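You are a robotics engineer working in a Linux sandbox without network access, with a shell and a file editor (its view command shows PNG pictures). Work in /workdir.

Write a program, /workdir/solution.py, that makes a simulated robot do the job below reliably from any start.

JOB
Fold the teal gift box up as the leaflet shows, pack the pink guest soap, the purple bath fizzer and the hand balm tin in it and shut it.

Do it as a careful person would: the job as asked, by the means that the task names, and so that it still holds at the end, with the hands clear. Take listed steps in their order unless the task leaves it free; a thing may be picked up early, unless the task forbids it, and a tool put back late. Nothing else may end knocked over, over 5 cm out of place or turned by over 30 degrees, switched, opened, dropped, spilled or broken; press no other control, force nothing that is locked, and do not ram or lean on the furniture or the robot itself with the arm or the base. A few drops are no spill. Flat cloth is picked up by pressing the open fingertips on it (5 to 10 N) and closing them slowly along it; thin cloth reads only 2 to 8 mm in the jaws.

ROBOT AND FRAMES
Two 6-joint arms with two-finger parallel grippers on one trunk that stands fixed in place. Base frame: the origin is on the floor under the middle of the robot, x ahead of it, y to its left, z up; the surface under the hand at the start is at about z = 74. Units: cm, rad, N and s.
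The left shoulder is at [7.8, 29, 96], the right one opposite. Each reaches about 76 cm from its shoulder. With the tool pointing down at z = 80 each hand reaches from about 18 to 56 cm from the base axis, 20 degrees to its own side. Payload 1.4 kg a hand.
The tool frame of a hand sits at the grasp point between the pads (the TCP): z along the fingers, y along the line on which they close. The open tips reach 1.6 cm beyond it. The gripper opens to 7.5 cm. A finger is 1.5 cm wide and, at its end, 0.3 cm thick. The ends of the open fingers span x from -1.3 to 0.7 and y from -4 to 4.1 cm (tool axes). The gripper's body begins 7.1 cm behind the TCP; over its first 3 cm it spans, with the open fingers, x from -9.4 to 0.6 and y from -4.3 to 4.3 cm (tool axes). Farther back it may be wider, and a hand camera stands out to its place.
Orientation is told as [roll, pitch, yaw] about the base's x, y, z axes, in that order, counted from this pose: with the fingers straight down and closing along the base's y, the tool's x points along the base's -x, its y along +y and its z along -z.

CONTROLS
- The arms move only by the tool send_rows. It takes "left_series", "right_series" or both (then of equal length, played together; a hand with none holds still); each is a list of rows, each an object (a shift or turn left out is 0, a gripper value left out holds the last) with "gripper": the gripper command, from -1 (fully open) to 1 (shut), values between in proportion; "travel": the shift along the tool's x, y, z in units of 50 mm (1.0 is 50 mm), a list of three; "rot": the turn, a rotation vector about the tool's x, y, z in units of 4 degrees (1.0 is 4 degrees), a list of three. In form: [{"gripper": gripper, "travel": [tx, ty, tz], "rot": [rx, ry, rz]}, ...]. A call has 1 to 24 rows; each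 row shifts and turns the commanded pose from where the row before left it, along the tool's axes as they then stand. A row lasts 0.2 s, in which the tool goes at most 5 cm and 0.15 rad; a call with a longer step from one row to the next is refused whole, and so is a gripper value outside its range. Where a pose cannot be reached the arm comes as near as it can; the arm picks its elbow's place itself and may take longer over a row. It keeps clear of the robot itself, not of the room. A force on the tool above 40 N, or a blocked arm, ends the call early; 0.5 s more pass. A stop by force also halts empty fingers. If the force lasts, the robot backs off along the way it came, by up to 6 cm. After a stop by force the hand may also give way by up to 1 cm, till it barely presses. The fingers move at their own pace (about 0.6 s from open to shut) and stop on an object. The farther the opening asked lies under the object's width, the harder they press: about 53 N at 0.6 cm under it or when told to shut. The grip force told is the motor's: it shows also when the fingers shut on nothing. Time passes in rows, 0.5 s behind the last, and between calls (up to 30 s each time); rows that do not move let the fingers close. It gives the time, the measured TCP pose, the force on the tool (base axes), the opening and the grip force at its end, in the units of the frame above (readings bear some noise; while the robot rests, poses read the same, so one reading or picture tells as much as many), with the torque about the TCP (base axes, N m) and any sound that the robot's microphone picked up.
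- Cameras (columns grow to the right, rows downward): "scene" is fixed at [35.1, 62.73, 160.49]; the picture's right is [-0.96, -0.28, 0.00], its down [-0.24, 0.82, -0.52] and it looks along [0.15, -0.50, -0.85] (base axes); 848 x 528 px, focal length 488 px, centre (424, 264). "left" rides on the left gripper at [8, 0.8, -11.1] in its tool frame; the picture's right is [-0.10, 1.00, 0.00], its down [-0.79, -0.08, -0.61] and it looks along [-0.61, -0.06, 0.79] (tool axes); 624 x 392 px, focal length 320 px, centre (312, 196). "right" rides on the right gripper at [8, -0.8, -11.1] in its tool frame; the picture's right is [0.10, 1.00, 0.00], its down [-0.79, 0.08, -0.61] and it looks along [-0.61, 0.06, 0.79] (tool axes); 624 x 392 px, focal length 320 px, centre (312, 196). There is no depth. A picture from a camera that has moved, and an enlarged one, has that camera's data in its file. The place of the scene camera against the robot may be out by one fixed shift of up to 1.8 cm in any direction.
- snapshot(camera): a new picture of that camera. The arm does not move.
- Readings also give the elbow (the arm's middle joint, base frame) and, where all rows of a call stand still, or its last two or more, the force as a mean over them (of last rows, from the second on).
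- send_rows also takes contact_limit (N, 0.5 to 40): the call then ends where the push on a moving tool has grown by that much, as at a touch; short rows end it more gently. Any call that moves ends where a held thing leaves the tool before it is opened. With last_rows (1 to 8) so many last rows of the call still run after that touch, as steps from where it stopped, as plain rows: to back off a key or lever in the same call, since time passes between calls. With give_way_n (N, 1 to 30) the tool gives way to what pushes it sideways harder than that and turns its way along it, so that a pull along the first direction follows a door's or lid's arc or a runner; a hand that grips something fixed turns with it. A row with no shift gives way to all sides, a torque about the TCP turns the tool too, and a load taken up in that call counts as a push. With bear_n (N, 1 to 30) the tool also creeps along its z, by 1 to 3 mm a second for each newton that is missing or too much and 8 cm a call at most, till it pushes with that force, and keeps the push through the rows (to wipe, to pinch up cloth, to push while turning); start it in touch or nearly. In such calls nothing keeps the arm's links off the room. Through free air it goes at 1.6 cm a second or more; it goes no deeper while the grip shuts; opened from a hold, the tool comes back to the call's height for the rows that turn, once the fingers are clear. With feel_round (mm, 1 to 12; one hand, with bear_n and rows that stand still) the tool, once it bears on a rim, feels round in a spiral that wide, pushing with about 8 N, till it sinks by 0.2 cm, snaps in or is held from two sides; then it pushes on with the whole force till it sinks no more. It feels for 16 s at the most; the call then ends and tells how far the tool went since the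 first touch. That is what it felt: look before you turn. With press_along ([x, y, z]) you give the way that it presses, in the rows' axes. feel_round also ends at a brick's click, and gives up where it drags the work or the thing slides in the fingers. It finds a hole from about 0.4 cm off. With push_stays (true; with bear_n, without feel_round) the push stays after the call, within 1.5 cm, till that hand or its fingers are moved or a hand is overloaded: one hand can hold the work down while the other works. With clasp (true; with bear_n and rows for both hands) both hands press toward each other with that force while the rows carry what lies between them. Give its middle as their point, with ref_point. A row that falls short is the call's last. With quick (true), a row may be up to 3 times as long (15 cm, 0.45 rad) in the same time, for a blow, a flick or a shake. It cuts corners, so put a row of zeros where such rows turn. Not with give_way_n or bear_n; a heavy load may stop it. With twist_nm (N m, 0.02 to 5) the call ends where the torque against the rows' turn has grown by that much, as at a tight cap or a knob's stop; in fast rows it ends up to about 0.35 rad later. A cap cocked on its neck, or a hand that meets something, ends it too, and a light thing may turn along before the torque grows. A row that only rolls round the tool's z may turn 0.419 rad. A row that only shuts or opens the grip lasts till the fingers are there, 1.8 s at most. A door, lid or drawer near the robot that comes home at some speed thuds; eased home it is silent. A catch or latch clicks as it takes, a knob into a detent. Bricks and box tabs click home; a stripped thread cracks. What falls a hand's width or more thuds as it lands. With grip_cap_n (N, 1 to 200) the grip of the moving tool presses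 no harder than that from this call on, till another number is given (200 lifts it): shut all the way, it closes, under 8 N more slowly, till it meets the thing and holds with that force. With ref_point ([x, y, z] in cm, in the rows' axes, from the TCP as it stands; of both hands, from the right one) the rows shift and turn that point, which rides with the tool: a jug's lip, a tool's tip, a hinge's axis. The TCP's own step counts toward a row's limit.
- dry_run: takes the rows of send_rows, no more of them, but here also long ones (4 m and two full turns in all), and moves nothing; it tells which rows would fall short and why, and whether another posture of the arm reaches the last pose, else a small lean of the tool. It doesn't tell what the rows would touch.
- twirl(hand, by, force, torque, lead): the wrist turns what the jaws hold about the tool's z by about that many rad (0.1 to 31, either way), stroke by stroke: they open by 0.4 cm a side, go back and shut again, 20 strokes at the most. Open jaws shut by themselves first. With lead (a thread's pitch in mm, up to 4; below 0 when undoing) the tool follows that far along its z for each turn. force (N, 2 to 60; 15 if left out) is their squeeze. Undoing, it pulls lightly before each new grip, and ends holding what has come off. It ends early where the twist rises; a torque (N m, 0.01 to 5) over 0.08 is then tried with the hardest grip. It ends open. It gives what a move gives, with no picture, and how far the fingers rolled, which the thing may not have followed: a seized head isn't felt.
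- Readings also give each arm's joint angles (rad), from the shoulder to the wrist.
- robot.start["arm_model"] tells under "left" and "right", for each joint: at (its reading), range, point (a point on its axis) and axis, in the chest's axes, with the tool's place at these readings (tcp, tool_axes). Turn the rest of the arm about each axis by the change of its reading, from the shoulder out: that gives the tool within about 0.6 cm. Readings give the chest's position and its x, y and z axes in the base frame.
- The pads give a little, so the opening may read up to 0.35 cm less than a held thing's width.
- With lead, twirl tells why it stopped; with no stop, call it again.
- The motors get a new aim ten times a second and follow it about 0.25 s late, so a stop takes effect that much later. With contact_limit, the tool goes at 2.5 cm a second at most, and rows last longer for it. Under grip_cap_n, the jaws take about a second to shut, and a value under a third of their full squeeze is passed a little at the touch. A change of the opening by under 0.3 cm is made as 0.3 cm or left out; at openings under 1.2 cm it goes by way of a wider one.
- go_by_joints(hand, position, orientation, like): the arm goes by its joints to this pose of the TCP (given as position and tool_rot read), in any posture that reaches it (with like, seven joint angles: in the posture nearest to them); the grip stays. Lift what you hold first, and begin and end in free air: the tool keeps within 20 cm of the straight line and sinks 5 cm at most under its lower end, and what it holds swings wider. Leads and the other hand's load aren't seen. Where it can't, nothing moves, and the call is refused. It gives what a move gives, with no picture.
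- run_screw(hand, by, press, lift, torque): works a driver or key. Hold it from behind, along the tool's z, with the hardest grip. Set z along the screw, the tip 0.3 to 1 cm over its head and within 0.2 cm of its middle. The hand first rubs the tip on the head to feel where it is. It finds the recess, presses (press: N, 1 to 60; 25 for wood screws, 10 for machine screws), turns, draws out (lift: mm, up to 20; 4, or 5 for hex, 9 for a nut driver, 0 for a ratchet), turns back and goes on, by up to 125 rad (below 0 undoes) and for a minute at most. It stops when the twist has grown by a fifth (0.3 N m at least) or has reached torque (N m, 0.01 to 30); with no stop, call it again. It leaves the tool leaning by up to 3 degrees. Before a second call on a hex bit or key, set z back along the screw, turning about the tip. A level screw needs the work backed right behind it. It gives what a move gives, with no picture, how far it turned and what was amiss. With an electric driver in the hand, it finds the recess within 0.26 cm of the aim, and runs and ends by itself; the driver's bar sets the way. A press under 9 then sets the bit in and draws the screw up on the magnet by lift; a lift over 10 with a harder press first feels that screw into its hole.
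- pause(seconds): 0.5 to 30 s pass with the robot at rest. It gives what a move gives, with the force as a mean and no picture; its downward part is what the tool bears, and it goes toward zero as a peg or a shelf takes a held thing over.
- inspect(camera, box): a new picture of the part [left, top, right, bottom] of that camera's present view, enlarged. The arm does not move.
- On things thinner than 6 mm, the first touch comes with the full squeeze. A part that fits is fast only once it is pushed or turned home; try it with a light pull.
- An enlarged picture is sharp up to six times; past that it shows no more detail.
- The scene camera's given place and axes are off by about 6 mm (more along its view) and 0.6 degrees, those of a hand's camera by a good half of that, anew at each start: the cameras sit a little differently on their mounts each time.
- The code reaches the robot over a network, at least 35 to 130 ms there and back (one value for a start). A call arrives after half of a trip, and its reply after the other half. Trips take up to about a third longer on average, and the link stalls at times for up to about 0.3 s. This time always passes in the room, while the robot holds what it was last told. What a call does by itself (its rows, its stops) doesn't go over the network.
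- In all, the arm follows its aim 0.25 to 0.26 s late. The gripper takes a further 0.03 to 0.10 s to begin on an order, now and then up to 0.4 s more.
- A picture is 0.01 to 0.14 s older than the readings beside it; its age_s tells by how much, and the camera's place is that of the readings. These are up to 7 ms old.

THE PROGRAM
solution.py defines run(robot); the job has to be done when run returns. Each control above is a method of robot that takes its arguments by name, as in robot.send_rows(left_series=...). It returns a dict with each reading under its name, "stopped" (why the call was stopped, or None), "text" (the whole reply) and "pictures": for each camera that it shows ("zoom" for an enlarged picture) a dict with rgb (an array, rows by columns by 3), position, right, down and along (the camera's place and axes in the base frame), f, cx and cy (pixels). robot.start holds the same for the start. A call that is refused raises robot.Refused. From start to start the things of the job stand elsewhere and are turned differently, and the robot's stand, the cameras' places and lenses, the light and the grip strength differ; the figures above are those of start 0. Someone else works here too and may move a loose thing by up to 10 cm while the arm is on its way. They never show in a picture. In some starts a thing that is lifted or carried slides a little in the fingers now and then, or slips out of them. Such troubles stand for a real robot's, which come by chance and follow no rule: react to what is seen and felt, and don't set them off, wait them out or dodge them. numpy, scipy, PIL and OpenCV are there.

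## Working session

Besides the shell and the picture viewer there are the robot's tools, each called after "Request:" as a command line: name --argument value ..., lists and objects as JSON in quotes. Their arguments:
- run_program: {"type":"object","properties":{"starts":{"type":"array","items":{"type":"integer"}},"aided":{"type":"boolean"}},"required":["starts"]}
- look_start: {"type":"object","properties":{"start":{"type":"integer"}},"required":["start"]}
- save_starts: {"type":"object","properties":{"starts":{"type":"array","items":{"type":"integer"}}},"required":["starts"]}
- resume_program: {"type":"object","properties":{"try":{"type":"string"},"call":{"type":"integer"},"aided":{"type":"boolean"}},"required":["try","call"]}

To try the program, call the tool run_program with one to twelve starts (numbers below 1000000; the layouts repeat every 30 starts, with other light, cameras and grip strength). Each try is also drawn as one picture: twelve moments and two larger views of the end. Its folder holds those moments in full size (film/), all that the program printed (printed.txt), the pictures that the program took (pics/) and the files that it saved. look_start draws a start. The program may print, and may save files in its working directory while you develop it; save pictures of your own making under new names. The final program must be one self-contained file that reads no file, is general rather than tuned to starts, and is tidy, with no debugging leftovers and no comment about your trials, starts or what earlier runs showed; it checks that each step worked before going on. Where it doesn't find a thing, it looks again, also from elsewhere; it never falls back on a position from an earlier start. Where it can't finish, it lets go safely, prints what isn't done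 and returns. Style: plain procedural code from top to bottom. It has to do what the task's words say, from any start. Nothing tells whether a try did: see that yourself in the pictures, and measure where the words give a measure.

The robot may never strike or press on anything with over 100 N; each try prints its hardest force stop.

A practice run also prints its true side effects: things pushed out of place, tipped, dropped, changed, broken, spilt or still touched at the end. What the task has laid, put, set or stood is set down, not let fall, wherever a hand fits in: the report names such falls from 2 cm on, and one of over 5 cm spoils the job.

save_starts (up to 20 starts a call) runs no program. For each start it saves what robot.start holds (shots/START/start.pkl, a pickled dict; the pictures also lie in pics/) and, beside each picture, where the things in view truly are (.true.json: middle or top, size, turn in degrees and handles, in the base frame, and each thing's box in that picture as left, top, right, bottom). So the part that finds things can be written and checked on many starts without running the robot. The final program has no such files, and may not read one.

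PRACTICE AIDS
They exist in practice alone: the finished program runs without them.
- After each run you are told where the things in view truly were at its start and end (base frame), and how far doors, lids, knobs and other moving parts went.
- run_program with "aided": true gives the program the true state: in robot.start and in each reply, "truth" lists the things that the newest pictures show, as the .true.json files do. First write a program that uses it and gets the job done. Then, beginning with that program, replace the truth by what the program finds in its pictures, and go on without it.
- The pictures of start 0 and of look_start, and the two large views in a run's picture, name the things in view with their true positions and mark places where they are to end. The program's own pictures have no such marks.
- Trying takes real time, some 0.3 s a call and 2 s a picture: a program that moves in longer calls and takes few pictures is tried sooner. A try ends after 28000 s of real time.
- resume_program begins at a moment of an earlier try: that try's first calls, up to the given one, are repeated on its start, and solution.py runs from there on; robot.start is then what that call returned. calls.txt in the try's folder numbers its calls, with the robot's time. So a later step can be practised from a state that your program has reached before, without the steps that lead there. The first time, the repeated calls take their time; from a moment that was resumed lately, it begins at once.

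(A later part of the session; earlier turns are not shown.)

```bash
cd /workdir && sed -n '/^CP 4.2/,/^CP 5.0/p' runs/111_start350/log.txt | cut -c1-220; echo; sed -n '/^CP 4.2/,/^CP 5.0/p' runs/111_start315/log.txt | cut -c1-220; echo; sed -n '/^CP 4.2/,/^CP 5.0/p' runs/111_start350/steps.txt | cut -c1-170 | head -130
```

```text
CP 4.2 call 261 t555 the front wall
 look283 [39.5 -6.] -11 ag0.98 err[0.1 0.2] 0.6 front=18/20 top=30/22 inner=0/2
!! Trouble with the front wall: the inner wall didn't come down.
 STOP 627.9 stopped in row 2 (right hand): the held thing left the tool; the commanded pose is now the measured one
 STOP 633.0 stopped in row 3 (right hand): the held thing left the tool; the commanded pose is now the measured one
 look309 [40.7 -2.2] -13 ag0.97 err[0.4 0.1] 0.8 side-=89/77 front=36/46 top=29/17 inner=6/1
!! Trouble with the front wall: the inner wall didn't come down.
 look318 [39.8 -6.3] -12 ag0.97 err[0.2 -0.1] 0.8
 STOP 690.5 stopped in row 2 (right hand): the held thing left the tool; the commanded pose is now the measured one
 STOP 694.2 stopped in row 6 (right hand): the held thing left the tool; the commanded pose is now the measured one
 look342 [41.4 -2.8] -13 ag0.97 err[0.3 0.1] 1.1 side-=89/76 front=42/50 top=28/17 inner=3/1
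!! Trouble with the front wall: the inner wall didn't come down.
 look351 [39.9 -6.4] -12 ag0.97 err[0.3 -0.1] 0.7
 STOP 752.8 stopped in row 3 (right hand): the held thing left the tool; the commanded pose is now the measured one
 SOUND 762.2 heard: click, click
 look380 [39.8 -6.1] -12 ag0.98 err[0.2 -0.1] 0.8 front=90/90 top=87/90 inner=3/90
CP 5.0 call 380 t780 fold_lid

CP 4.2 call 297 t648 the front wall
 look319 [42.5 -6.1] -17 ag0.99 err[-0.1 -0.2] -0.3 front=3/7 top=0/-1 inner=0/-1
!! Trouble with the front wall: the inner wall didn't come down.
 STOP 722.0 stopped in row 3 (right hand): the held thing left the tool; the commanded pose is now the measured one
 SOUND 731.3 heard: click, click
 look348 [41.6 -6.4] -17 ag0.99 err[-0.1 -0.3] 0.0 front=89/90 top=39/89 inner=93/90
CP 5.0 call 348 t747 fold_lid

CP 4.2 call 261 t555 the front wall
 563 hold_down:8 L[1.7 1.9 0.5] F[0.1 -0.5 -22.] box[-0.2 -0.] -0 t0 front=7
 571 raise_front:14 R[0.2 -8.1 9.5] F[-2.2 2.3 -2.3] box[-0.2 0.1] -0 t0 front=57 top=52 inner=16
 574 raise_front:19 R[0.9 -9.7 10.1] F[0.6 0.4 -0.7] box[-0.2 0.1] -0 t0 front=27 top=23 inner=2
 577 raise_front:22 R[-3.8 -5.5 4.3] F[0.4 0.1 -1.6] box[-0.2 0.1] -0 t0 
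 579 retreat:2 L[1.4 9.6 9.4] F[0.1 0.3 1.3] box[-0.2 0.1] -0 t0 
 580 roll_front:12 R[-4.9 -6.1 3.1] F[0.4 0.1 -1.6] box[-0.2 0.1] -0 t0 
 582 roll_front:12 R[-5. -6.6 1.4] F[0.5 0.2 -2.3] box[-0.2 0.1] -0 t0 
 584 roll_front:12 R[-4.9 -7.2 0.6] F[0.6 0.7 -4.1] box[-0.2 0.1] -0 t0 front=17
 584 roll_front:12 R[-5. -7.8 0.3] F[1. 1.2 -4.7] box[-0.2 0.1] -0 t0 front=12
 586 roll_front:12 R[-4.2 -7.4 0.4] F[0.9 0.8 -0.9] box[-0. 0.2] -0 t0 front=15
 587 roll_front:12 R[-2.9 -6.1 1.4] F[0.4 0.3 -0.1] box[-0. 0.2] -0 t0 front=20
 588 roll_front:17 R[-3.4 -7.9 1.3] F[0.5 0.2 0.1] box[-0. 0.2] -0 t0 fe-=80
 grip right 0.0
 591 retreat:2 R[-5.5 -7.7 9.] F[0.3 -0. 0.3] box[-0.1 -0.] -0 t0 fe-=76
 594 retreat:2 L[1.3 14.4 15.5] F[0.1 0.4 1.3] box[-0.1 -0.] -0 t0 
 look283 [39.5 -6.] -11 ag0.98 err[0.1 0.2] 0.6 front=18/20 top=30/22 inner=0/2
!! Trouble with the front wall: the inner wall didn't come down.
 606 hold_down:8 L[1.7 2.1 0.5] F[0.4 -0.9 -22.5] box[-0.1 -0.2] -1 t0 
 614 raise_front:14 R[-2.2 -7.8 8.1] F[-0.1 2.3 -2.5] box[-0.1 -0.2] -1 t0 side-=83 front=82 fe-=88 top=34 side+=88 inner=6 fe+=89
 618 raise_front:19 R[-1.7 -9.5 8.6] F[0.7 0.3 -0.9] box[-0.1 -0.2] -1 t0 front=88 fe-=90 top=39 inner=9
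 620 raise_front:22 R[-4.7 -7.4 3.5] F[0.1 0. -1.2] box[-0.1 -0.2] -1 t0 front=46 fe-=85 top=24 inner=4 fe+=86
 622 retreat:2 L[1.8 9.6 9.5] F[0.3 0.1 1.3] box[-0.1 -0.2] -1 t0 
 624 roll_front:12 R[-4.8 -6.5 2.9] F[0.1 0.1 -1.2] box[-0.1 1.7] -2 t0 front=49
 625 roll_front:12 R[-4.7 -6.7 1.7] F[0.3 0.6 -4.1] box[-0.2 2.] -1 t0 fe-=81 top=26
 626 roll_front:12 R[-4.7 -7. 1.3] F[0.9 1.2 -8.8] box[-0.3 2.] 0 t0 front=41 fe-=78 top=42 inner=9
 STOP 627.9 stopped in row 2 (right hand): the held thing left the tool; the commanded pose is now the measured one
 628 roll_front:12 R[-4.5 -7.4 1.6] F[-0.1 0. -0.] box[-0.5 2.5] 1 t0 side-=74 fe-=70 top=38
 631 roll_front:12 R[-4.5 -7.7 1.7] F[2.4 2.3 -10.5] box[-0.6 2.6] 1 t0 side-=71 front=44 top=42 inner=5
 STOP 633.0 stopped in row 3 (right hand): the held thing left the tool; the commanded pose is now the measured one
 633 roll_front:12 R[-3.8 -7. 1.9] F[-0. 0. 0.2] box[-0.4 3.4] 3 t0 front=46 top=36
 636 roll_front:17 R[-3.1 -6.2 3.6] F[2.5 -0.1 -10.7] box[1. 2.5] 0 t1 front=85 fe-=88 top=3 inner=-1 fe+=89
 grip right 0.23
 639 retreat:2 R[-5.5 -7.9 10.2] F[-0.1 -0.1 1.3] box[0.1 3.8] -3 t0 side-=77 front=46 fe-=79 top=17 inner=1 fe+=86
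 641 retreat:2 L[1.8 14.6 15.1] F[0.2 0.5 1.7] box[0.1 3.8] -3 t0 
 look309 [40.7 -2.2] -13 ag0.97 err[0.4 0.1] 0.8 side-=89/77 front=36/46 top=29/17 inner=6/1
!! Trouble with the front wall: the inner wall didn't come down.
 651 pinch:3 R[-9.9 2.2 3.4] F[0.2 0.4 -0.8] box[-0.4 -0.1] -1 t0 
 grip right 0.24
 657 drag_once:6 R[-9.8 -1.7 3.5] F[0.2 -0.4 0.2] box[-0.2 -4.1] 0 t0 side-=88 fe-=85
 659 let_go:2 R[-9.9 0.6 7.] F[-0.1 -0.3 0.9] box[-0.1 0.1] -0 t0 front=45
 look318 [39.8 -6.3] -12 ag0.97 err[0.2 -0.1] 0.8
 671 hold_down:8 L[1.8 1.7 0.5] F[-0.1 -0. -21.4] box[-0.2 0.1] -1 t0 
 677 raise_front:14 R[-2.2 -7.7 7.7] F[-0.1 1.8 -1.9] box[-0.2 0.1] -1 t0 front=88 fe-=89 top=24 fe+=89
 680 raise_front:19 R[-1.7 -9.8 8.1] F[0.7 0.7 -0.8] box[-0.2 0.1] -1 t0 front=90 top=36 inner=8
 682 raise_front:22 R[-4.7 -8.1 3.1] F[0.2 -0.2 -1.7] box[-0.2 0.1] -1 t0 front=50 fe-=85 top=20 inner=2 fe+=86
 685 retreat:2 L[1.6 9.6 9.1] F[0. 0.5 1.2] box[-0.2 0.1] -1 t0 
 687 roll_front:12 R[-4.4 -6.4 2.8] F[0. 0.1 -1.1] box[-0.2 1.7] -1 t0 front=52
 688 roll_front:12 R[-4.4 -6.5 1.8] F[0.2 0.5 -4.8] box[-0.3 1.8] -1 t0 top=24 inner=3
 689 roll_front:12 R[-4.4 -6.9 1.6] F[1.1 1.4 -11.1] box[-0.5 1.8] 0 t0 side-=86 front=46 fe-=83 top=40 inner=7
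 STOP 690.5 stopped in row 2 (right hand): the held thing left the tool; the commanded pose is now the measured one
 690 roll_front:12 R[-4.4 -7.1 2.5] F[-0. 0. 0.2] box[-0.6 1.8] 1 t0 side-=77 front=59 fe-=80 top=24 inner=3
 STOP 694.2 stopped in row 6 (right hand): the held thing left the tool; the commanded pose is now the measured one
 694 roll_front:12 R[-3.7 -7.3 2.] F[-0. -0. 0.1] box[-0.3 2.8] 1 t0 front=49 top=33 inner=7
 697 roll_front:12 R[-2.6 -6.2 2.] F[0.9 1.3 -4.6] box[0.4 4.1] 2 t0 front=46
 698 roll_front:17 R[-2.3 -6.2 3.6] F[2.4 -0.1 -9.3] box[1. 2.6] 0 t0 side-=76 front=85 fe-=88 top=4 inner=-1 fe+=89
 grip right 0.24
 701 retreat:2 R[-4.7 -7.6 10.4] F[0. -0.1 0.8] box[0.6 3.6] -2 t0 front=50 fe-=85 top=17 inner=1 fe+=86
 look342 [41.4 -2.8] -13 ag0.97 err[0.3 0.1] 1.1 side-=89/76 front=42/50 top=28/17 inner=3/1
!! Trouble with the front wall: the inner wall didn't come down.
 711 pinch:3 R[-9.7 2.2 3.4] F[0. 0.2 -0.6] box[-0.3 -0.1] -1 t0 
 grip right 0.24
 716 drag_once:6 R[-10.6 -1.5 3.5] F[0.1 -0. 0.1] box[-1. -3.7] -0 t0 side-=88
 719 let_go:2 R[-10.1 1. 6.9] F[-0.1 -0.3 1.3] box[-0.1 0.3] -0 t0 
 look351 [39.9 -6.4] -12 ag0.97 err[0.3 -0.1] 0.7
 731 hold_down:8 L[1.8 1.9 0.6] F[0.1 -0.5 -21.9] box[-0.3 0.1] -1 t0 
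 738 raise_front:14 R[-2.5 -7.7 7.6] F[-0.1 1.1 -0.4] box[-0.3 0.1] -1 t0 front=88 fe-=90 top=22 side+=87 fe+=89
 741 raise_front:19 R[-1.9 -9.8 8.1] F[0.7 0.7 -1.] box[-0.3 0.1] -1 t0 front=90 top=36 inner=8
 743 raise_front:22 R[-2.3 -4.4 4.8] F[-0.3 -3.6 -5.8] box[-0.3 0.1] -1 t0 front=84 top=91 side+=90 inner=15
 745 retreat:2 L[1.8 9.5 9.] F[-0.4 0.9 2.7] box[-0.4 -0.2] -1 t0 side-=90
 747 roll_front:12 R[-2.6 -5.3 4.1] F[-0.8 0.5 -6.8] box[-0.5 -0.9] 0 t0 top=88 inner=27
 749 roll_front:12 R[-3.2 -5.4 1.8] F[-0.8 -0.6 -3.3] box[-0.6 -1.2] -1 t0 front=88 top=97 inner=40
 750 roll_front:12 R[-3.6 -6.1 0.9] F[-0.5 -0.3 -4.4] box[-0.8 -1.3] 0 t0 inner=52
 751 roll_front:12 R[-3.7 -6.9 0.5] F[0.2 0.2 -4.6] box[-1. -1.1] 0 t0 top=93 inner=65
 STOP 752.8 stopped in row 3 (right hand): the held thing left the tool; the commanded pose is now the measured one
 753 roll_front:12 R[-3.7 -6.9 0.5] F[0.1 -0. 0.1] box[-1. -0.5] 0 t0 top=83 inner=82
 756 roll_front:12 R[-2.7 -6.2 1.1] F[0.1 -0.4 1.8] box[-0.2 0.2] 1 t1 top=85 inner=80
 757 roll_front:17 R[-2.9 -7.7 1.] F[0.2 -0.1 0.4] box[-0.3 0.4] -1 t0 front=90 top=70 inner=110
 grip right 0.84
 760 fold_front:14 R[-3.1 -7.8 0.8] F[0.2 0. -5.2] box[-0.2 0.3] -1 t0 
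 761 fold_front:14 R[-3. -7.8 0.7] F[0.4 -0. -11.7] box[-0.2 0.3] -1 t0 top=79 inner=102
 SOUND 762.2 heard: click, click
 762 fold_front:14 R[-3.2 -7.9 0.1] F[-0.1 -0.5 -11.8] box[-0.3 0.2] -1 t0 top=81 inner=100
 763 fold_front:17 R[-3.3 -7.8 0.1] F[0.1 0.1 -0.2] box[-0.3 0.2] -1 t0 
 766 let_go:2 R[-4.1 -8. 3.7] F[-0.6 0.1 1.5] box[-0.4 0.4] -1 t0 
 774 press_top:5 R[-0.2 -7.7 5.4] F[0.7 0.2 -24.] box[-0.4 0.4] -1 t0 top=90 inner=90
 776 press_top:6 R[-0.1 -7.9 8.6] F[-0.2 0.2 1.8] box[-0.4 0.4] -1 t0 
 look380 [39.8 -6.1] -12 ag0.98 err[0.2 -0.1] 0.8 front=90/90 top=87/90 inner=3/90
CP 5.0 call 380 t780 fold_lid
```

```bash
cd /workdir && cat src/a_core.py src/b_model.py src/d_move.py src/f_look.py src/j_main.py
```

```text
"""Folds the teal gift box as its leaflet shows, packs the soap, the fizzer and the tin, and shuts it.

The arms are first calibrated on the flat blank. After each step a jointed model of the box is
fitted to both hand cameras' pictures, and the step is repeated if its creases aren't as they
should be. A RuntimeError stands for a step that went wrong. Units: cm, N, degrees.
"""
import re

import numpy as np
import cv2
from scipy.spatial.transform import Rotation

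TABLE = 74.0
HANDS = ("left", "right")
SIDE = {"left": 1, "right": -1}
TIP = np.array([0.0, 0.0, 1.6])           # middle of the shut fingertips, tool frame
APEXES = np.array([[0.55, -3.9, 1.6], [0.55, 3.9, 1.6]])    # the open fingertips' corners on the camera's side
SHOULDER = {hand: np.array([6.0, 30.0 * SIDE[hand]]) for hand in HANDS}
UP = np.array([0.0, 0.0, 1.0])
TEAL = 0.3                                # log(green / red) above which a pixel is card
GLARE = np.log(245)                       # log(green) above which a pixel is washed out


# ---------------------------------------------------------------- geometry

def unit(v):
    v = np.asarray(v, float)
    return v / np.linalg.norm(v)


def cross(a, b):
    return np.array([a[1] * b[2] - a[2] * b[1], a[2] * b[0] - a[0] * b[2], a[0] * b[1] - a[1] * b[0]])


def turn(vec):
    """Rotation matrix of a rotation vector (rad)."""
    return cv2.Rodrigues(np.asarray(vec, float))[0]


def turn_vec(rot):
    return Rotation.from_matrix(rot).as_rotvec()


def pose(rot=None, at=(0, 0, 0)):
    T = np.eye(4)
    if rot is not None:
        T[:3, :3] = rot
    T[:3, 3] = at
    return T


def inv(T):
    return pose(T[:3, :3].T, -T[:3, :3].T @ T[:3, 3])


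def apply(T, points):
    return np.asarray(points, float) @ T[:3, :3].T + T[:3, 3]


def about(point, vec):
    """Pose that turns by a rotation vector about an axis through a point."""
    rot = turn(vec)
    return pose(rot, point - rot @ point)


def nudge(x):
    """Pose of a shift and a rotation vector."""
    return pose(turn(x[3:]), x[:3])


def flat_pose(x, y, yaw_deg):
    return pose(turn(UP * np.radians(yaw_deg)), (x, y, TABLE))


def bearing(v):
    return np.degrees(np.arctan2(v[1], v[0]))


def yaw_of(T):
    return bearing(T[:, 0])


def wrap(deg):
    return (deg + 180.0) % 360.0 - 180.0


def blend(A, B, t):
    rot = A[:3, :3] @ turn(t * turn_vec(A[:3, :3].T @ B[:3, :3]))
    return pose(rot, A[:3, 3] + t * (B[:3, 3] - A[:3, 3]))


def heading(deg):
    return np.array([np.cos(np.radians(deg)), np.sin(np.radians(deg)), 0.0])


def swing(rot, lean, toward):
    """Swings the fingers by `lean` degrees toward the direction `toward`."""
    return turn(cross(heading(toward), UP) * np.radians(lean)) @ rot


def aim(face, lean=0.0, toward=0.0):
    """Tool axes: fingers down and camera on the side `face` (degrees about z), then swung."""
    x = heading(face)
    return swing(np.stack([x, cross(-UP, x), -UP], axis=1), lean, toward)


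def low_corner(rot, aside=0.0):
    """The lowest corner of a fingertip that stands `aside` of the tool's middle, in the tool frame."""
    return np.array([-0.55 * np.sign(rot[2, 0]), aside, TIP[2]])


def backed(T, distance):
    return T @ pose(None, (0, 0, -distance))


def raised(T, height):
    return pose(None, (0, 0, height)) @ T


def tool_at(point, rot, on_tool=TIP):
    """Tool pose that brings the point `on_tool` to `point`."""
    return pose(rot, np.asarray(point, float) - rot @ on_tool)


# ---------------------------------------------------------------- arms

def other(hand):
    return HANDS[hand == "left"]


def make_arm(start, hand):
    model = start["arm_model"][hand]
    used = [0, 1, 3, 4, 5, 6]
    chest = pose(np.array(start["chest axes"]).T, start["chest position"])
    u, _, vt = np.linalg.svd(np.array(model["tool_axes"]).T)
    return {"at": np.array(model["at"])[used], "range": np.array(model["range"])[used],
            "point": apply(chest, np.array(model["point"])[used]),
            "axis": np.array([unit(chest[:3, :3] @ model["axis"][i]) for i in used]),
            "tool": chest @ pose(u @ vt, model["tcp"])}


def forward(arm, q):
    """Tool pose, and a point and the direction of each joint's axis."""
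    T = np.eye(4)
    points, axes = [], []
    for p, a, d in zip(arm["point"], arm["axis"], q - arm["at"]):
        points.append(T[:3, :3] @ p + T[:3, 3])
        axes.append(T[:3, :3] @ a)
        T = T @ about(p, a * d)
    return T @ arm["tool"], np.array(points), np.array(axes)


def solve_joints(arm, goal, q, limits=None):
    """Joint angles nearest to a tool pose, and by how much (cm) they miss it."""
    q = np.array(q, float)
    low, high = (arm["range"] if limits is None else limits).T
    for _ in range(40):
        T, points, axes = forward(arm, q)
        err = np.r_[goal[:3, 3] - T[:3, 3], 15 * turn_vec(goal[:3, :3] @ T[:3, :3].T)]
        miss = np.linalg.norm(err)
        if miss < 0.02:
            break
        J = np.vstack([np.cross(axes, T[:3, 3] - points).T, 15 * axes.T])
        slope = J.T @ err
        J = J * ~(((q <= low) & (slope < 0)) | ((q >= high) & (slope > 0)))
        step = np.linalg.solve(J.T @ J + 0.5 * np.eye(6), J.T @ err)
        moved = np.clip(q + step * 0.4 / max(0.4, np.abs(step).max()), low, high)
        if np.abs(moved - q).max() < 2e-4:
            break
        q = moved
    return q, miss


def read_pose(reply, hand):
    rot = Rotation.from_euler("xyz", reply[hand + "_tool_rot"]).as_matrix()
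    return pose(rot @ np.diag([-1.0, 1.0, -1.0]), reply[hand + "_position"])


def read_joints(reply, hand):
    return np.array(reply[hand + "_joint angles"])[[0, 1, 3, 4, 5, 6]]


# ---------------------------------------------------------------- the blank

THICK = 0.26
MIDDLE = np.array([0.0, 5.6, 0.0])        # the blank's centre of mass


def mirrored(outline):
    return [(-u, v) for u, v in reversed(outline)]


def both_halves(half):
    return half + mirrored(half)


def make_panels():
    """Each panel of the flat blank: parent, a point of its crease, the crease's direction, outline.
    Box frame: origin under the middle of the floor, u across, v toward the lid, z up."""
    panels = {"floor": (None, (0, 0), (1, 0, 0), both_halves([(9.65, -8.15), (9.65, 8.15)])),
              "front": ("floor", (0, -8.15), (-1, 0, 0), both_halves([(9.75, -13.45), (9.7, -8.15)])),
              "top": ("front", (0, -13.45), (-1, 0, 0), both_halves([(9.3, -14.2), (9.3, -13.45)])),
              "inner": ("top", (0, -14.2), (-1, 0, 0),
                        both_halves([(3.4, -19.3), (3.8, -19.62), (6.8, -19.62), (7.2, -19.3),
                                     (9.0, -19.3), (9.3, -14.2)])),
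              "back": ("floor", (0, 8.15), (1, 0, 0), both_halves([(9.6, 8.15), (9.6, 13.45)])),
              "lid": ("back", (0, 13.45), (1, 0, 0), both_halves([(9.2, 13.45), (9.2, 28.8)])),
              "flap": ("lid", (0, 28.8), (1, 0, 0), both_halves([(8.65, 28.8), (7.5, 33.25)]))}
    for s, sign in (("+", 1), ("-", -1)):
        for name, parent, at, axis, outline in (
                ("side", "floor", (9.65, 0), (0, -sign, 0), [(9.65, -7.9), (14.9, -7.9), (14.9, 7.9), (9.65, 7.9)]),
                ("front ear", "side" + s, (0, -7.9), (-1, 0, 0),
                 [(9.9, -7.9), (9.9, -13.85), (13.65, -13.85), (14.7, -11.8), (14.7, -7.9)]),
                ("back ear", "side" + s, (0, 7.9), (1, 0, 0),
                 [(14.7, 7.9), (14.7, 11.8), (13.65, 13.85), (9.9, 13.85), (9.9, 7.9)]),
                ("wing", "lid", (9.2, 0), (0, -sign, 0),
                 [(9.2, 14.1), (9.9, 14.2), (10.75, 14.65), (11.7, 15.6), (12.75, 17.25), (13.6, 19.0),
                  (13.6, 26.3), (9.2, 28.2)])):
            panels[name + s] = (parent, (sign * at[0], at[1]), axis, outline if sign > 0 else mirrored(outline))
    return {name: {"parent": parent, "crease": np.array([*at, THICK / 2]), "axis": np.array(axis, float),
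                   "outline": np.array(outline)} for name, (parent, at, axis, outline) in panels.items()}


PANELS = make_panels()
CREASES = list(PANELS)[1:]
LID_CREASE = np.array([0, 8.15, 5.43])    # with the back wall upright
SLOTS = [np.array([(a, -7.85), (a, -7.35), (b, -7.35), (b, -7.85)]) for a, b in ((3.55, 7.15), (-7.15, -3.55))]


def hinge(name, angle):
    return about(PANELS[name]["crease"], PANELS[name]["axis"] * np.radians(angle))


def panel_poses(folds):
    """Pose of each panel in the box frame, for the creases' angles. A box that is bent at its back
    crease rocks on it: either the tray lies on the table, or the lid does and the tray is hanging."""
    poses = {"floor": hinge("back", -folds["back"] if folds.get("hanging") else 0)}
    for name in CREASES:
        parent = poses[PANELS[name]["parent"]]
        poses[name] = parent @ hinge(name, folds[name]) if folds.get(name) else parent
    return poses


def panel_corners(poses):
    return [p["outline"] @ T[:3, :2].T + T[:3, 2] * THICK / 2 + T[:3, 3] for p, T in zip(PANELS.values(), poses.values())]


def inside(points, outline):
    """Which 2-D points lie in a polygon."""
    a, b = outline, np.roll(outline, -1, axis=0)
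    x, y = points[:, :1], points[:, 1:2]
    slope = (b[:, 0] - a[:, 0]) / (b[:, 1] - a[:, 1] + 1e-12)
    return (((a[:, 1] > y) != (b[:, 1] > y)) & (x < a[:, 0] + slope * (y - a[:, 1]))).sum(1) % 2 == 1


def make_rim(spacing=0.6):
    """Points along all panels' outlines: panel index, place, outward normal, and whether it is a crease."""
    index, places, normals = [], [], []
    loops = [(i, p["outline"]) for i, p in enumerate(PANELS.values())] + [(0, slot) for slot in SLOTS]
    for i, outline in loops:
        for a, b in zip(outline, np.roll(outline, -1, axis=0)):
            count = int(round(np.linalg.norm(b - a) / spacing))
            for t in (np.arange(count) + 0.5) / max(count, 1):
                index.append(i)
                places.append([*(a + t * (b - a)), THICK / 2])
                normals.append(unit([b[1] - a[1], a[0] - b[0], 0]))
    index, places, normals = np.array(index), np.array(places), np.array(normals)
    beyond = (places + 0.05 * normals)[:, :2]
    crease = np.any([inside(beyond, p["outline"]) & (index != i) for i, p in enumerate(PANELS.values())], axis=0)
    return {"panel": index, "at": places, "out": normals, "crease": crease}


RIM = make_rim()


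# ---------------------------------------------------------------- moving

STIFFNESS = np.array([80.0, 80, 80, 10, 10, 10])          # of the joints' control, N m per rad
FLEX = np.radians([0.15, 0.05, 0.02, 0.6, 0.55, 0.4])      # beyond the motors, rad per N m
FRICTION = np.array([0.4, 0.7, 0.7, 0.06, 0.06, 0.06])    # N m
NO_PUSH = np.zeros(3)


def connect(robot):
    """All that the program knows of the robot, the table, the box and the things to pack."""
    start = robot.start
    return {"robot": robot, "reply": start, "clicks": 0,
            "arm": {h: make_arm(start, h) for h in HANDS},
            "command": {h: read_pose(start, h) for h in HANDS},
            "width": {h: start[h + "_grip_width"] for h in HANDS},
            "aim": {}, "unsure": set(), "tip": {h: TIP for h in HANDS},
            "dq": {h: np.zeros(6) for h in HANDS}, "mount": {h: np.zeros(6) for h in HANDS},
            "cast": {}, "wood": {}, "folds": dict.fromkeys(CREASES, 0.0) | {"hanging": False}, "things": {}}


def motor_torque(rig, hand):
    q = read_joints(rig["reply"], hand)
    return STIFFNESS * (solve_joints(rig["arm"][hand], rig["command"][hand], q)[0] - q)


def joints(rig, hand):
    """The true joint angles."""
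    return read_joints(rig["reply"], hand) + rig["dq"][hand] - FLEX * motor_torque(rig, hand)


def actual(rig, hand):
    arm, reply = rig["arm"][hand], rig["reply"]
    return forward(arm, joints(rig, hand))[0] @ inv(forward(arm, read_joints(reply, hand))[0]) @ read_pose(reply, hand)


def levers(arm, q, tip):
    """Joint torques (N m) per newton at the fingertips."""
    T, points, axes = forward(arm, q)
    return np.cross(axes, apply(T, tip) - points) / 100


def felt(rig, hand):
    """The force that the fingertips exert, from how far the joints lag behind their command."""
    lever = levers(rig["arm"][hand], read_joints(rig["reply"], hand), rig["tip"][hand])
    return np.linalg.lstsq(lever / FRICTION[:, None], motor_torque(rig, hand) / FRICTION, rcond=None)[0]


def aimed(rig, hand):
    return rig["aim"].get(hand) or (actual(rig, hand), NO_PUSH, rig["width"][hand])


def limits(rig, hand):
    """The range of the true joint angles that moves are planned in: short of the ends, the elbow never straight."""
    span = rig["arm"][hand]["range"] + rig["dq"][hand][:, None] + (0.05, -0.05)
    span[2, 0] = 0.55
    return span


def command_for(rig, hand, q, push):
    """The pose to command so that the arm stands at the true joint angles q and exerts the force `push`."""
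    arm = rig["arm"][hand]
    return forward(arm, q - rig["dq"][hand] + levers(arm, q, rig["tip"][hand]) @ push * (1 / STIFFNESS + FLEX))[0]


def rows_between(A, B, step=4.9, twist=0.145):
    d = inv(A) @ B
    return max(1, int(np.ceil(max(np.linalg.norm(d[:3, 3]) / step, np.linalg.norm(turn_vec(d[:3, :3])) / twist) - 1e-6)))


def send(rig, commands, **options):
    """Plays equally long lists of (commanded pose, opening) for one or both hands."""
    rows, poses = {h: [] for h in commands}, {h: [rig["command"][h]] for h in commands}
    for goals in zip(*commands.values()):
        count = max(rows_between(poses[h][-1], goal) for h, (goal, _) in zip(commands, goals))
        for hand, (goal, width) in zip(commands, goals):
            first, rig["width"][hand] = poses[hand][-1], width
            for t in (np.arange(count) + 1) / count:
                poses[hand].append(blend(first, goal, t))
                step = inv(poses[hand][-2]) @ poses[hand][-1]
                rows[hand].append({"travel": (step[:3, 3] / 5).tolist(), "gripper": float(np.clip(1 - width / 3.75, -1, 1)),
                                   "rot": (np.degrees(turn_vec(step[:3, :3])) / 4).tolist()})
    for first in range(0, len(rows[hand]), 24):
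        reply = rig["reply"] = rig["robot"].send_rows(**{h + "_series": r[first:first + 24] for h, r in rows.items()}, **options)
        short = re.search(r"\(row (\d+):[^)]*short by ([\d.]+) cm", reply["text"])
        for hand in commands:
            rig["command"][hand] = poses[hand][:first + 25][-1]
            if short:
                A, B = poses[hand][first + int(short[1]) - 1:][:2]
                rig["command"][hand] = blend(B, A, min(1, float(short[2]) / max(0.1, np.linalg.norm(B[:3, 3] - A[:3, 3]))))
        if reply["stopped"]:
            rig["command"] = {h: read_pose(reply, h) for h in HANDS}
        rig["clicks"] += sum(line.count("click") for line in re.findall(r"heard: (.*)", reply["text"]))
        if short or reply["stopped"]:
            rig["unsure"] = set(HANDS)
            rig["aim"].clear()
            raise RuntimeError(reply["stopped"] or "an arm fell short of its way")
< truncated lines 372-382 >
..., min(0.13, 0.08 * step + 0.03)),
                        int(np.ceil(np.linalg.norm(goals[h][1] - last[h][1]) / (4 * step)))) for h in paths)
        for h in paths:
            (A, push_a, width_a), (B, push_b, width_b) = last[h], goals[h]
            for t in (np.arange(count) + 1) / count:
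                q[h] = solve_joints(rig["arm"][h], blend(A, B, t), q[h], limits(rig, h))[0]
                commands[h].append((command_for(rig, h, q[h], push_a + t * (push_b - push_a)), width_a + t * (width_b - width_a)))
        last = goals
    rig["aim"].update(last)
    send(rig, commands, **options)


def best_joints(rig, hand, T, q=None):
    """Joint angles for a pose, with the wrist rolled whichever way reaches it, and their miss."""
    q = joints(rig, hand) if q is None else q
    best = None
    for roll in (q[5], -1.4, 0, 1.4):
        found = solve_joints(rig["arm"][hand], T, np.r_[q[:5], roll], limits(rig, hand))
        if best is None or found[1] < best[1] - 0.05:
            best = found
        if found[1] < 0.05:
            break
    return best


def reaches(rig, hand, T):
    q, miss = best_joints(rig, hand, T)
    return miss < 0.1 and q[2] > 0.7


def plain(T, width=None):
    return T, NO_PUSH, width


def transit(rig, goals):
    """Goes up till clear of the box, over to each goal by the joints, and down to it."""
    height = max(8, 3.5 + np.concatenate(panel_corners(panel_poses(rig["folds"])))[:, 2].max())
    paths = {}
    for hand, (T, _, width) in goals.items():
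        arm, now = rig["arm"][hand], actual(rig, hand)
        first, last = (raised(P, max(0, TABLE + height + TIP[2] - P[2, 3])) for P in (now, T))
        qa = solve_joints(arm, first, joints(rig, hand), limits(rig, hand))[0]
        qb = best_joints(rig, hand, last, qa)[0]
        paths[hand] = [plain(now), plain(forward(arm, qa)[0])]
        paths[hand] += [plain(forward(arm, qa + t * (qb - qa))[0], width) for t in (0.25, 0.5, 0.75, 1)] + [plain(T)] * 2
    glide(rig, paths, 3.5)


def make_room(rig, hand, y):
    """Parks the other hand, unless it is well clear of this one's work at y."""
    s = -SIDE[hand]
    if s * actual(rig, other(hand))[1, 3] < min(s * y + 24, 33):
        transit(rig, {other(hand): plain(tool_at((28, 35 * s, 94), aim(180 - 20 * s)))})


def grip(rig, hand, width, **options):
    """Moves the fingers alone, and gives the opening that they come to."""
    rig["aim"][hand] = (*aimed(rig, hand)[:2], width)
    send(rig, {hand: [(rig["command"][hand], width)]}, **options)
    return rig["reply"][hand + "_grip_width"]


def let_go(rig, hand, width=3.0):
    grip(rig, hand, width)
    glide(rig, {hand: [plain(backed(aimed(rig, hand)[0], 4))]}, 2)


def retreat(rig, hand, distance):
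    now = actual(rig, hand)
    glide(rig, {hand: [plain(backed(now, 0.5)), plain(backed(now, distance))]})


def stay(rig):
    """Tells the arms to stand where they are, so that their commanded poses are known again after a stop."""
    for hand in sorted(rig["unsure"], reverse=True):
        reply = rig["reply"]
        try:
            rig["reply"] = rig["robot"].go_by_joints(hand=hand, position=list(reply[hand + "_position"]),
                                                     orientation=list(reply[hand + "_tool_rot"]), like=list(reply[hand + "_joint angles"]))
        except rig["robot"].Refused:
            continue
        rig["command"][hand] = read_pose(reply, hand)
        rig["aim"].pop(hand, None)
        rig["unsure"].discard(hand)


def stand_clear(rig):
    """After a mishap: both hands let go and draw back."""
    for hand in ("right", "left") * 2:
        try:
            stay(rig)
            if actual(rig, hand)[2, 3] < TABLE + 8 or rig["reply"][hand + "_gripper_force"] > 3 or hand in rig["unsure"]:
                opening = rig["reply"][hand + "_grip_width"]
                grip(rig, hand, min(7.5, opening + 3.5) if opening > 0.1 else 1.2)
                retreat(rig, hand, 8)
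        except RuntimeError as error:
            print(f"The {hand} hand was held up in drawing back: {error}")
    stay(rig)


# ---------------------------------------------------------------- seeing the box

def climb(score, x, steps, halvings):
    """Changes one number at a time as long as the score rises, in ever smaller steps."""
    x, best = np.array(x, float), score(np.array(x, float))
    for level in range(halvings):
        for _ in range(8):
            before = best
            for move in np.diag(steps)[np.nonzero(steps)] / 2 ** level:
                for tried in (x + move, x - move):
                    value = score(tried)
                    if value > best:
                        x, best = tried, value
                        break
            if best == before:
                break
    return x, best


def silhouette(picture, polygons):
    """Mask of what polygons in the base frame cover in a picture."""
    mask = np.zeros(picture["rgb"].shape[:2], np.uint8)
    places = np.round(pixels(picture, apply(inv(picture["pose"]), np.concatenate(polygons))) * 16).astype(np.int32)
    for polygon in np.split(places, np.cumsum([len(p) for p in polygons])[:-1]):
        cv2.fillConvexPoly(mask, cv2.convexHull(polygon), 1, shift=4)
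    return mask


def card_evidence(rig, picture):
    """For each pixel a vote for or against card, and how much it looks like a cut edge amid card."""
    masks = colour_masks(picture, rig["wood"][picture["hand"]])
    ridge = cv2.morphologyEx(np.clip(tealness(picture), 0, 0.55), cv2.MORPH_BLACKHAT, np.ones((7, 7), np.uint8))
    return dict(picture, votes=masks["card"].astype(np.int8) - masks["brown"], ridge=cv2.GaussianBlur(ridge, (0, 0), 1.5))


def box_score(pictures, box, folds):
    poses = {name: box @ T for name, T in panel_poses(folds).items()}
    polygons = panel_corners(poses)
    cut = ~RIM["crease"]
    each = np.array(list(poses.values()))[RIM["panel"][cut]]
    rim = np.einsum("nij,nj->ni", each[:, :3, :3], RIM["at"][cut]) + each[:, :3, 3]
    rim = rim[(each[:, 2, :3] * RIM["out"][cut]).sum(1) > 0.3]
    score = 0.0
    for picture in pictures:
        score += cv2.sumElems(picture["votes"] * silhouette(picture, polygons).view(np.int8))[0]
        if len(rim):
            score += 50 * sample(picture["ridge"], pixels(picture, apply(inv(picture["pose"]), rim))).sum()
    return score


def fit_box(pictures, box, folds, names, cost):
    """Fits the box's place and the named creases' angles, at a cost for each degree of change.
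    Gives the score, the place and all angles."""
    def state(x):
        return box @ pose(None, (*x[:2], 0)) @ about(MIDDLE, UP * np.radians(x[2])), {**folds, **dict(zip(names, x[3:]))}

    def score(x):
        return box_score(pictures, *state(x)) - cost * np.abs(x - first)[3:].sum() - 100 * np.maximum(lowest - x[3:], 0).sum()

    first = np.r_[0, 0, 0, [folds[name] for name in names]]
    lowest = np.array([-60 if "ear" in name else 0 for name in names])
    x, _ = climb(score, first, np.r_[2, 2, 6, np.zeros(len(names))], 4)
    for k, low in enumerate(lowest, 3):
        x = max([x] + [np.r_[x[:k], angle, x[k + 1:]] for angle in range(low, 130, 6)], key=score)
    x, best = climb(score, x, np.r_[0.4, 0.4, 1.2, np.full(len(names), 8)], 4)
    return best, *state(x)


def agreement(pictures, box, folds):
    """The share of the card, as seen or as modelled, on which the two agree."""
    polygons = [apply(box, corners) for corners in panel_corners(panel_poses(folds))]
    votes = np.array([picture["votes"] for picture in pictures])
    model = np.array([silhouette(picture, polygons) for picture in pictures]) > 0
    return (model & (votes > 0)).sum() / ((votes > 0).sum() + (model & (votes < 0)).sum() + 1)


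def look(rig, expected):
    """Finds the box's place and the angles of the creases in `expected`, which may as well be unchanged."""
    guesses = [rig["folds"] | expected] + [rig["folds"]] * bool(expected)
    guesses = [folds | {"hanging": rocked} for folds in guesses for rocked in (False, True) if 8 < folds["back"] < 50 or not rocked]
    names = [name for name in CREASES if name in expected or name == "back" and rig["folds"][name] > 8]
    for attempt, (ahead, left) in enumerate(((0, 0), (8, 12), (8, -14))):
        transit(rig, {hand: lookout(rig, hand, x + ahead, y + left) for hand, (x, y) in HOME.items()})
        pictures = [card_evidence(rig, take(rig, hand)) for hand in HANDS]
        _, box, folds = max((fit_box(pictures, rig["box"], guess, names, 0.3) for guess in guesses), key=lambda fit: fit[0])
        if agreement(pictures, box, folds) < 0.8:
            turned = [box @ about(MIDDLE, UP * np.radians(angle)) for angle in (0, -40, 40)]
            _, box, folds = max((fit_box(pictures, B, folds, CREASES, 12) for B in turned), key=lambda fit: fit[0])
        if agreement(pictures, box, folds) >= 0.8 - 0.05 * attempt:
            rig["box"], rig["folds"] = box, folds
            return
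    raise RuntimeError("the box can't be made out")


def carry_out(rig, what, work, goal, place=None):
    """Does a step and looks at the result, a few times if need be. The goal gives for some
    creases the least, the usual and the greatest angle; `place` first puts the box where it is needed."""
    for _ in range(4):
        if place:
            place()
        try:
            work()
            trouble = None
        except RuntimeError as error:
            trouble = error
            stand_clear(rig)
        look(rig, {name: usual for name, (_, usual, _) in goal.items()})
        wrong = [f"{name} at {rig['folds'][name]:.0f} degrees" for name, (low, _, high) in goal.items()
                 if not low <= rig["folds"][name] <= high]
        if not trouble and not wrong:
            return
        print(f"Trouble with {what}: {trouble or ', '.join(wrong)}.")
    raise RuntimeError(f"{what} didn't work")


# ---------------------------------------------------------------- the job

def station(rig, name):
    """Where the box has to lie for a step, so that both hands reach their parts of it and it stays on the table."""
    if name == "sides":
        return flat_pose(max(41.5, edge_at(rig, 15) + 9), 10, 18)
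    x = max(39.5, edge_at(rig, 0) + 8, min(edge_at(rig, 20) + 9.5, 43.5))
    if name == "front":
        return flat_pose(x, -7, np.interp(x - edge_at(rig, 16), (10, 15), (-19, -8)))
    if name == "far wing":
        return flat_pose(x, -7, max(yaw_of(station(rig, "front")), 3 * (x - 39.5) - 17))
    if name == "lid":
        return flat_pose(x + 0.5, -8, min(6 + 2 * (x - 39.5), 15))
    return flat_pose(max(41.5, edge_at(rig, -8) + 11), -6, 3)


def at_station(rig, name):
    return lambda: drag_box(rig, station(rig, name))


def get_bearings(rig):
    for attempt in range(3):
        try:
            pictures = survey(rig, spot_blank(rig, attempt))
            for x, y in ((40, -30), (26, -24)):
                transit(rig, {"right": lookout(rig, "right", x, y)})
                pictures.append(take(rig, "right"))
            map_table(rig, pictures)
            return
        except RuntimeError as error:
            print(f"Trouble with finding the blank: {error}.")
            stand_clear(rig)
            for hand in HANDS:
                rig["dq"][hand] = rig["mount"][hand] = np.zeros(6)
    raise RuntimeError("the blank wasn't found")


def fold_sides(rig):
    look(rig, {})
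    x = max(42, edge_at(rig, 2) + 17.5)
    overhang = x > 48.5                   # the far edge would be out of reach, so the near one is to jut over the table's
    push_blank(rig, station(rig, "sides") if overhang else flat_pose(x, 10, np.interp(x, (42, 47), (18, 24))))
    for side in (1,) if overhang else (-1, 1):
        carry_out(rig, "starting a side's crease", lambda: tip_blank(rig, side), {})
    for side, s in ((-1, "-"), (1, "+")):
        carry_out(rig, "a side wall", lambda: fold_side(rig, side),
                  {"side" + s: (76, 88, 110), "front ear" + s: (-90, -39, 90), "back ear" + s: (-90, -39, 90)},
                  at_station(rig, "sides") if side > 0 else None)


def fold_ears(rig):
    for side, end, place in ((1, 1, "sides"), (-1, -1, "sides"), (1, -1, "front"), (-1, 1, "front")):
        name = ("back" if end > 0 else "front") + " ear" + "+-"[side < 0]
        carry_out(rig, "an ear", lambda: fold_ear(rig, side, end), {name: (70, 86, 110)}, at_station(rig, place))


def fold_front_wall(rig):
    place = at_station(rig, "front")
    carry_out(rig, "starting the front crease", lambda: break_crease(rig, "front", "right", (1, -11.3), aim(270, 42, 90), -1), {}, place)
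    rig["folds"]["front"] = 7
    carry_out(rig, "the front wall", lambda: fold_front(rig), {"front": (78, 90, 102), "top": (0, 88, 180), "inner": (0, 92, 180)}, place)
    rig["folds"].update(dict.fromkeys(("front", "top", "inner", "side+", "side-", "front ear+", "front ear-"), 90))


def fold_lid(rig):
    for name, at, rot, side in (("wing+", (11.2, 24), swing(aim(90, 30, 270), 10, 180), -1),
                                ("flap", (0, 30.7), aim(90, 34, 270), -1),
                                ("wing-", (-11.2, 24), swing(aim(90, 25, 270), 10, 0), 1)):
        place = at_station(rig, "far wing" if name == "wing+" else "front")
        carry_out(rig, "starting a crease of the lid", lambda: break_crease(rig, name, "left", at, rot, side), {}, place)
        rig["folds"][name] = 8
    carry_out(rig, "the back wall", lambda: fold_back(rig), {"back": (18, 29, 50)}, place)
    carry_out(rig, "a wing", lambda: fold_lid_panel(rig, "wing-"), {"wing-": (88, 96, 130)}, place)
    place = at_station(rig, "lid")
    carry_out(rig, "a wing", lambda: fold_lid_panel(rig, "wing+"), {"wing+": (88, 96, 130)}, place)
    carry_out(rig, "the flap", lambda: fold_lid_panel(rig, "flap"), {"flap": (48, 67, 100)}, place)
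    for _ in range(3):
        drag_box(rig, station(rig, "end"))
        if not rig["folds"]["hanging"]:
            return
        carry_out(rig, "setting the tray down", lambda: set_tray_down(rig), {})
    raise RuntimeError("the tray doesn't stay on the table")


def shut(rig):
    rig["folds"].update({"back ear+": 88, "back ear-": 88})
    carry_out(rig, "the lid", lambda: shut_lid(rig), {"back": (80, 89, 100), "lid": (85, 92, 180), "flap": (0, 86, 180)},
              at_station(rig, "end"))


def run(robot):
    rig = connect(robot)
    stages = [("finding the blank", get_bearings), ("making room", clear_table), ("the side walls", fold_sides),
              ("the ears", fold_ears), ("the front wall", fold_front_wall), ("the lid's creases", fold_lid),
              ("packing", pack), ("shutting the box", shut)]
    for done, (_, stage) in enumerate(stages):
        try:
            stage(rig)
        except (RuntimeError, robot.Refused) as error:
            stand_clear(rig)
            print(f"Stopped, since {error}. Not done: {', '.join(name for name, _ in stages[done:])}.")
            return
    print("The box is folded, packed and shut.")
```

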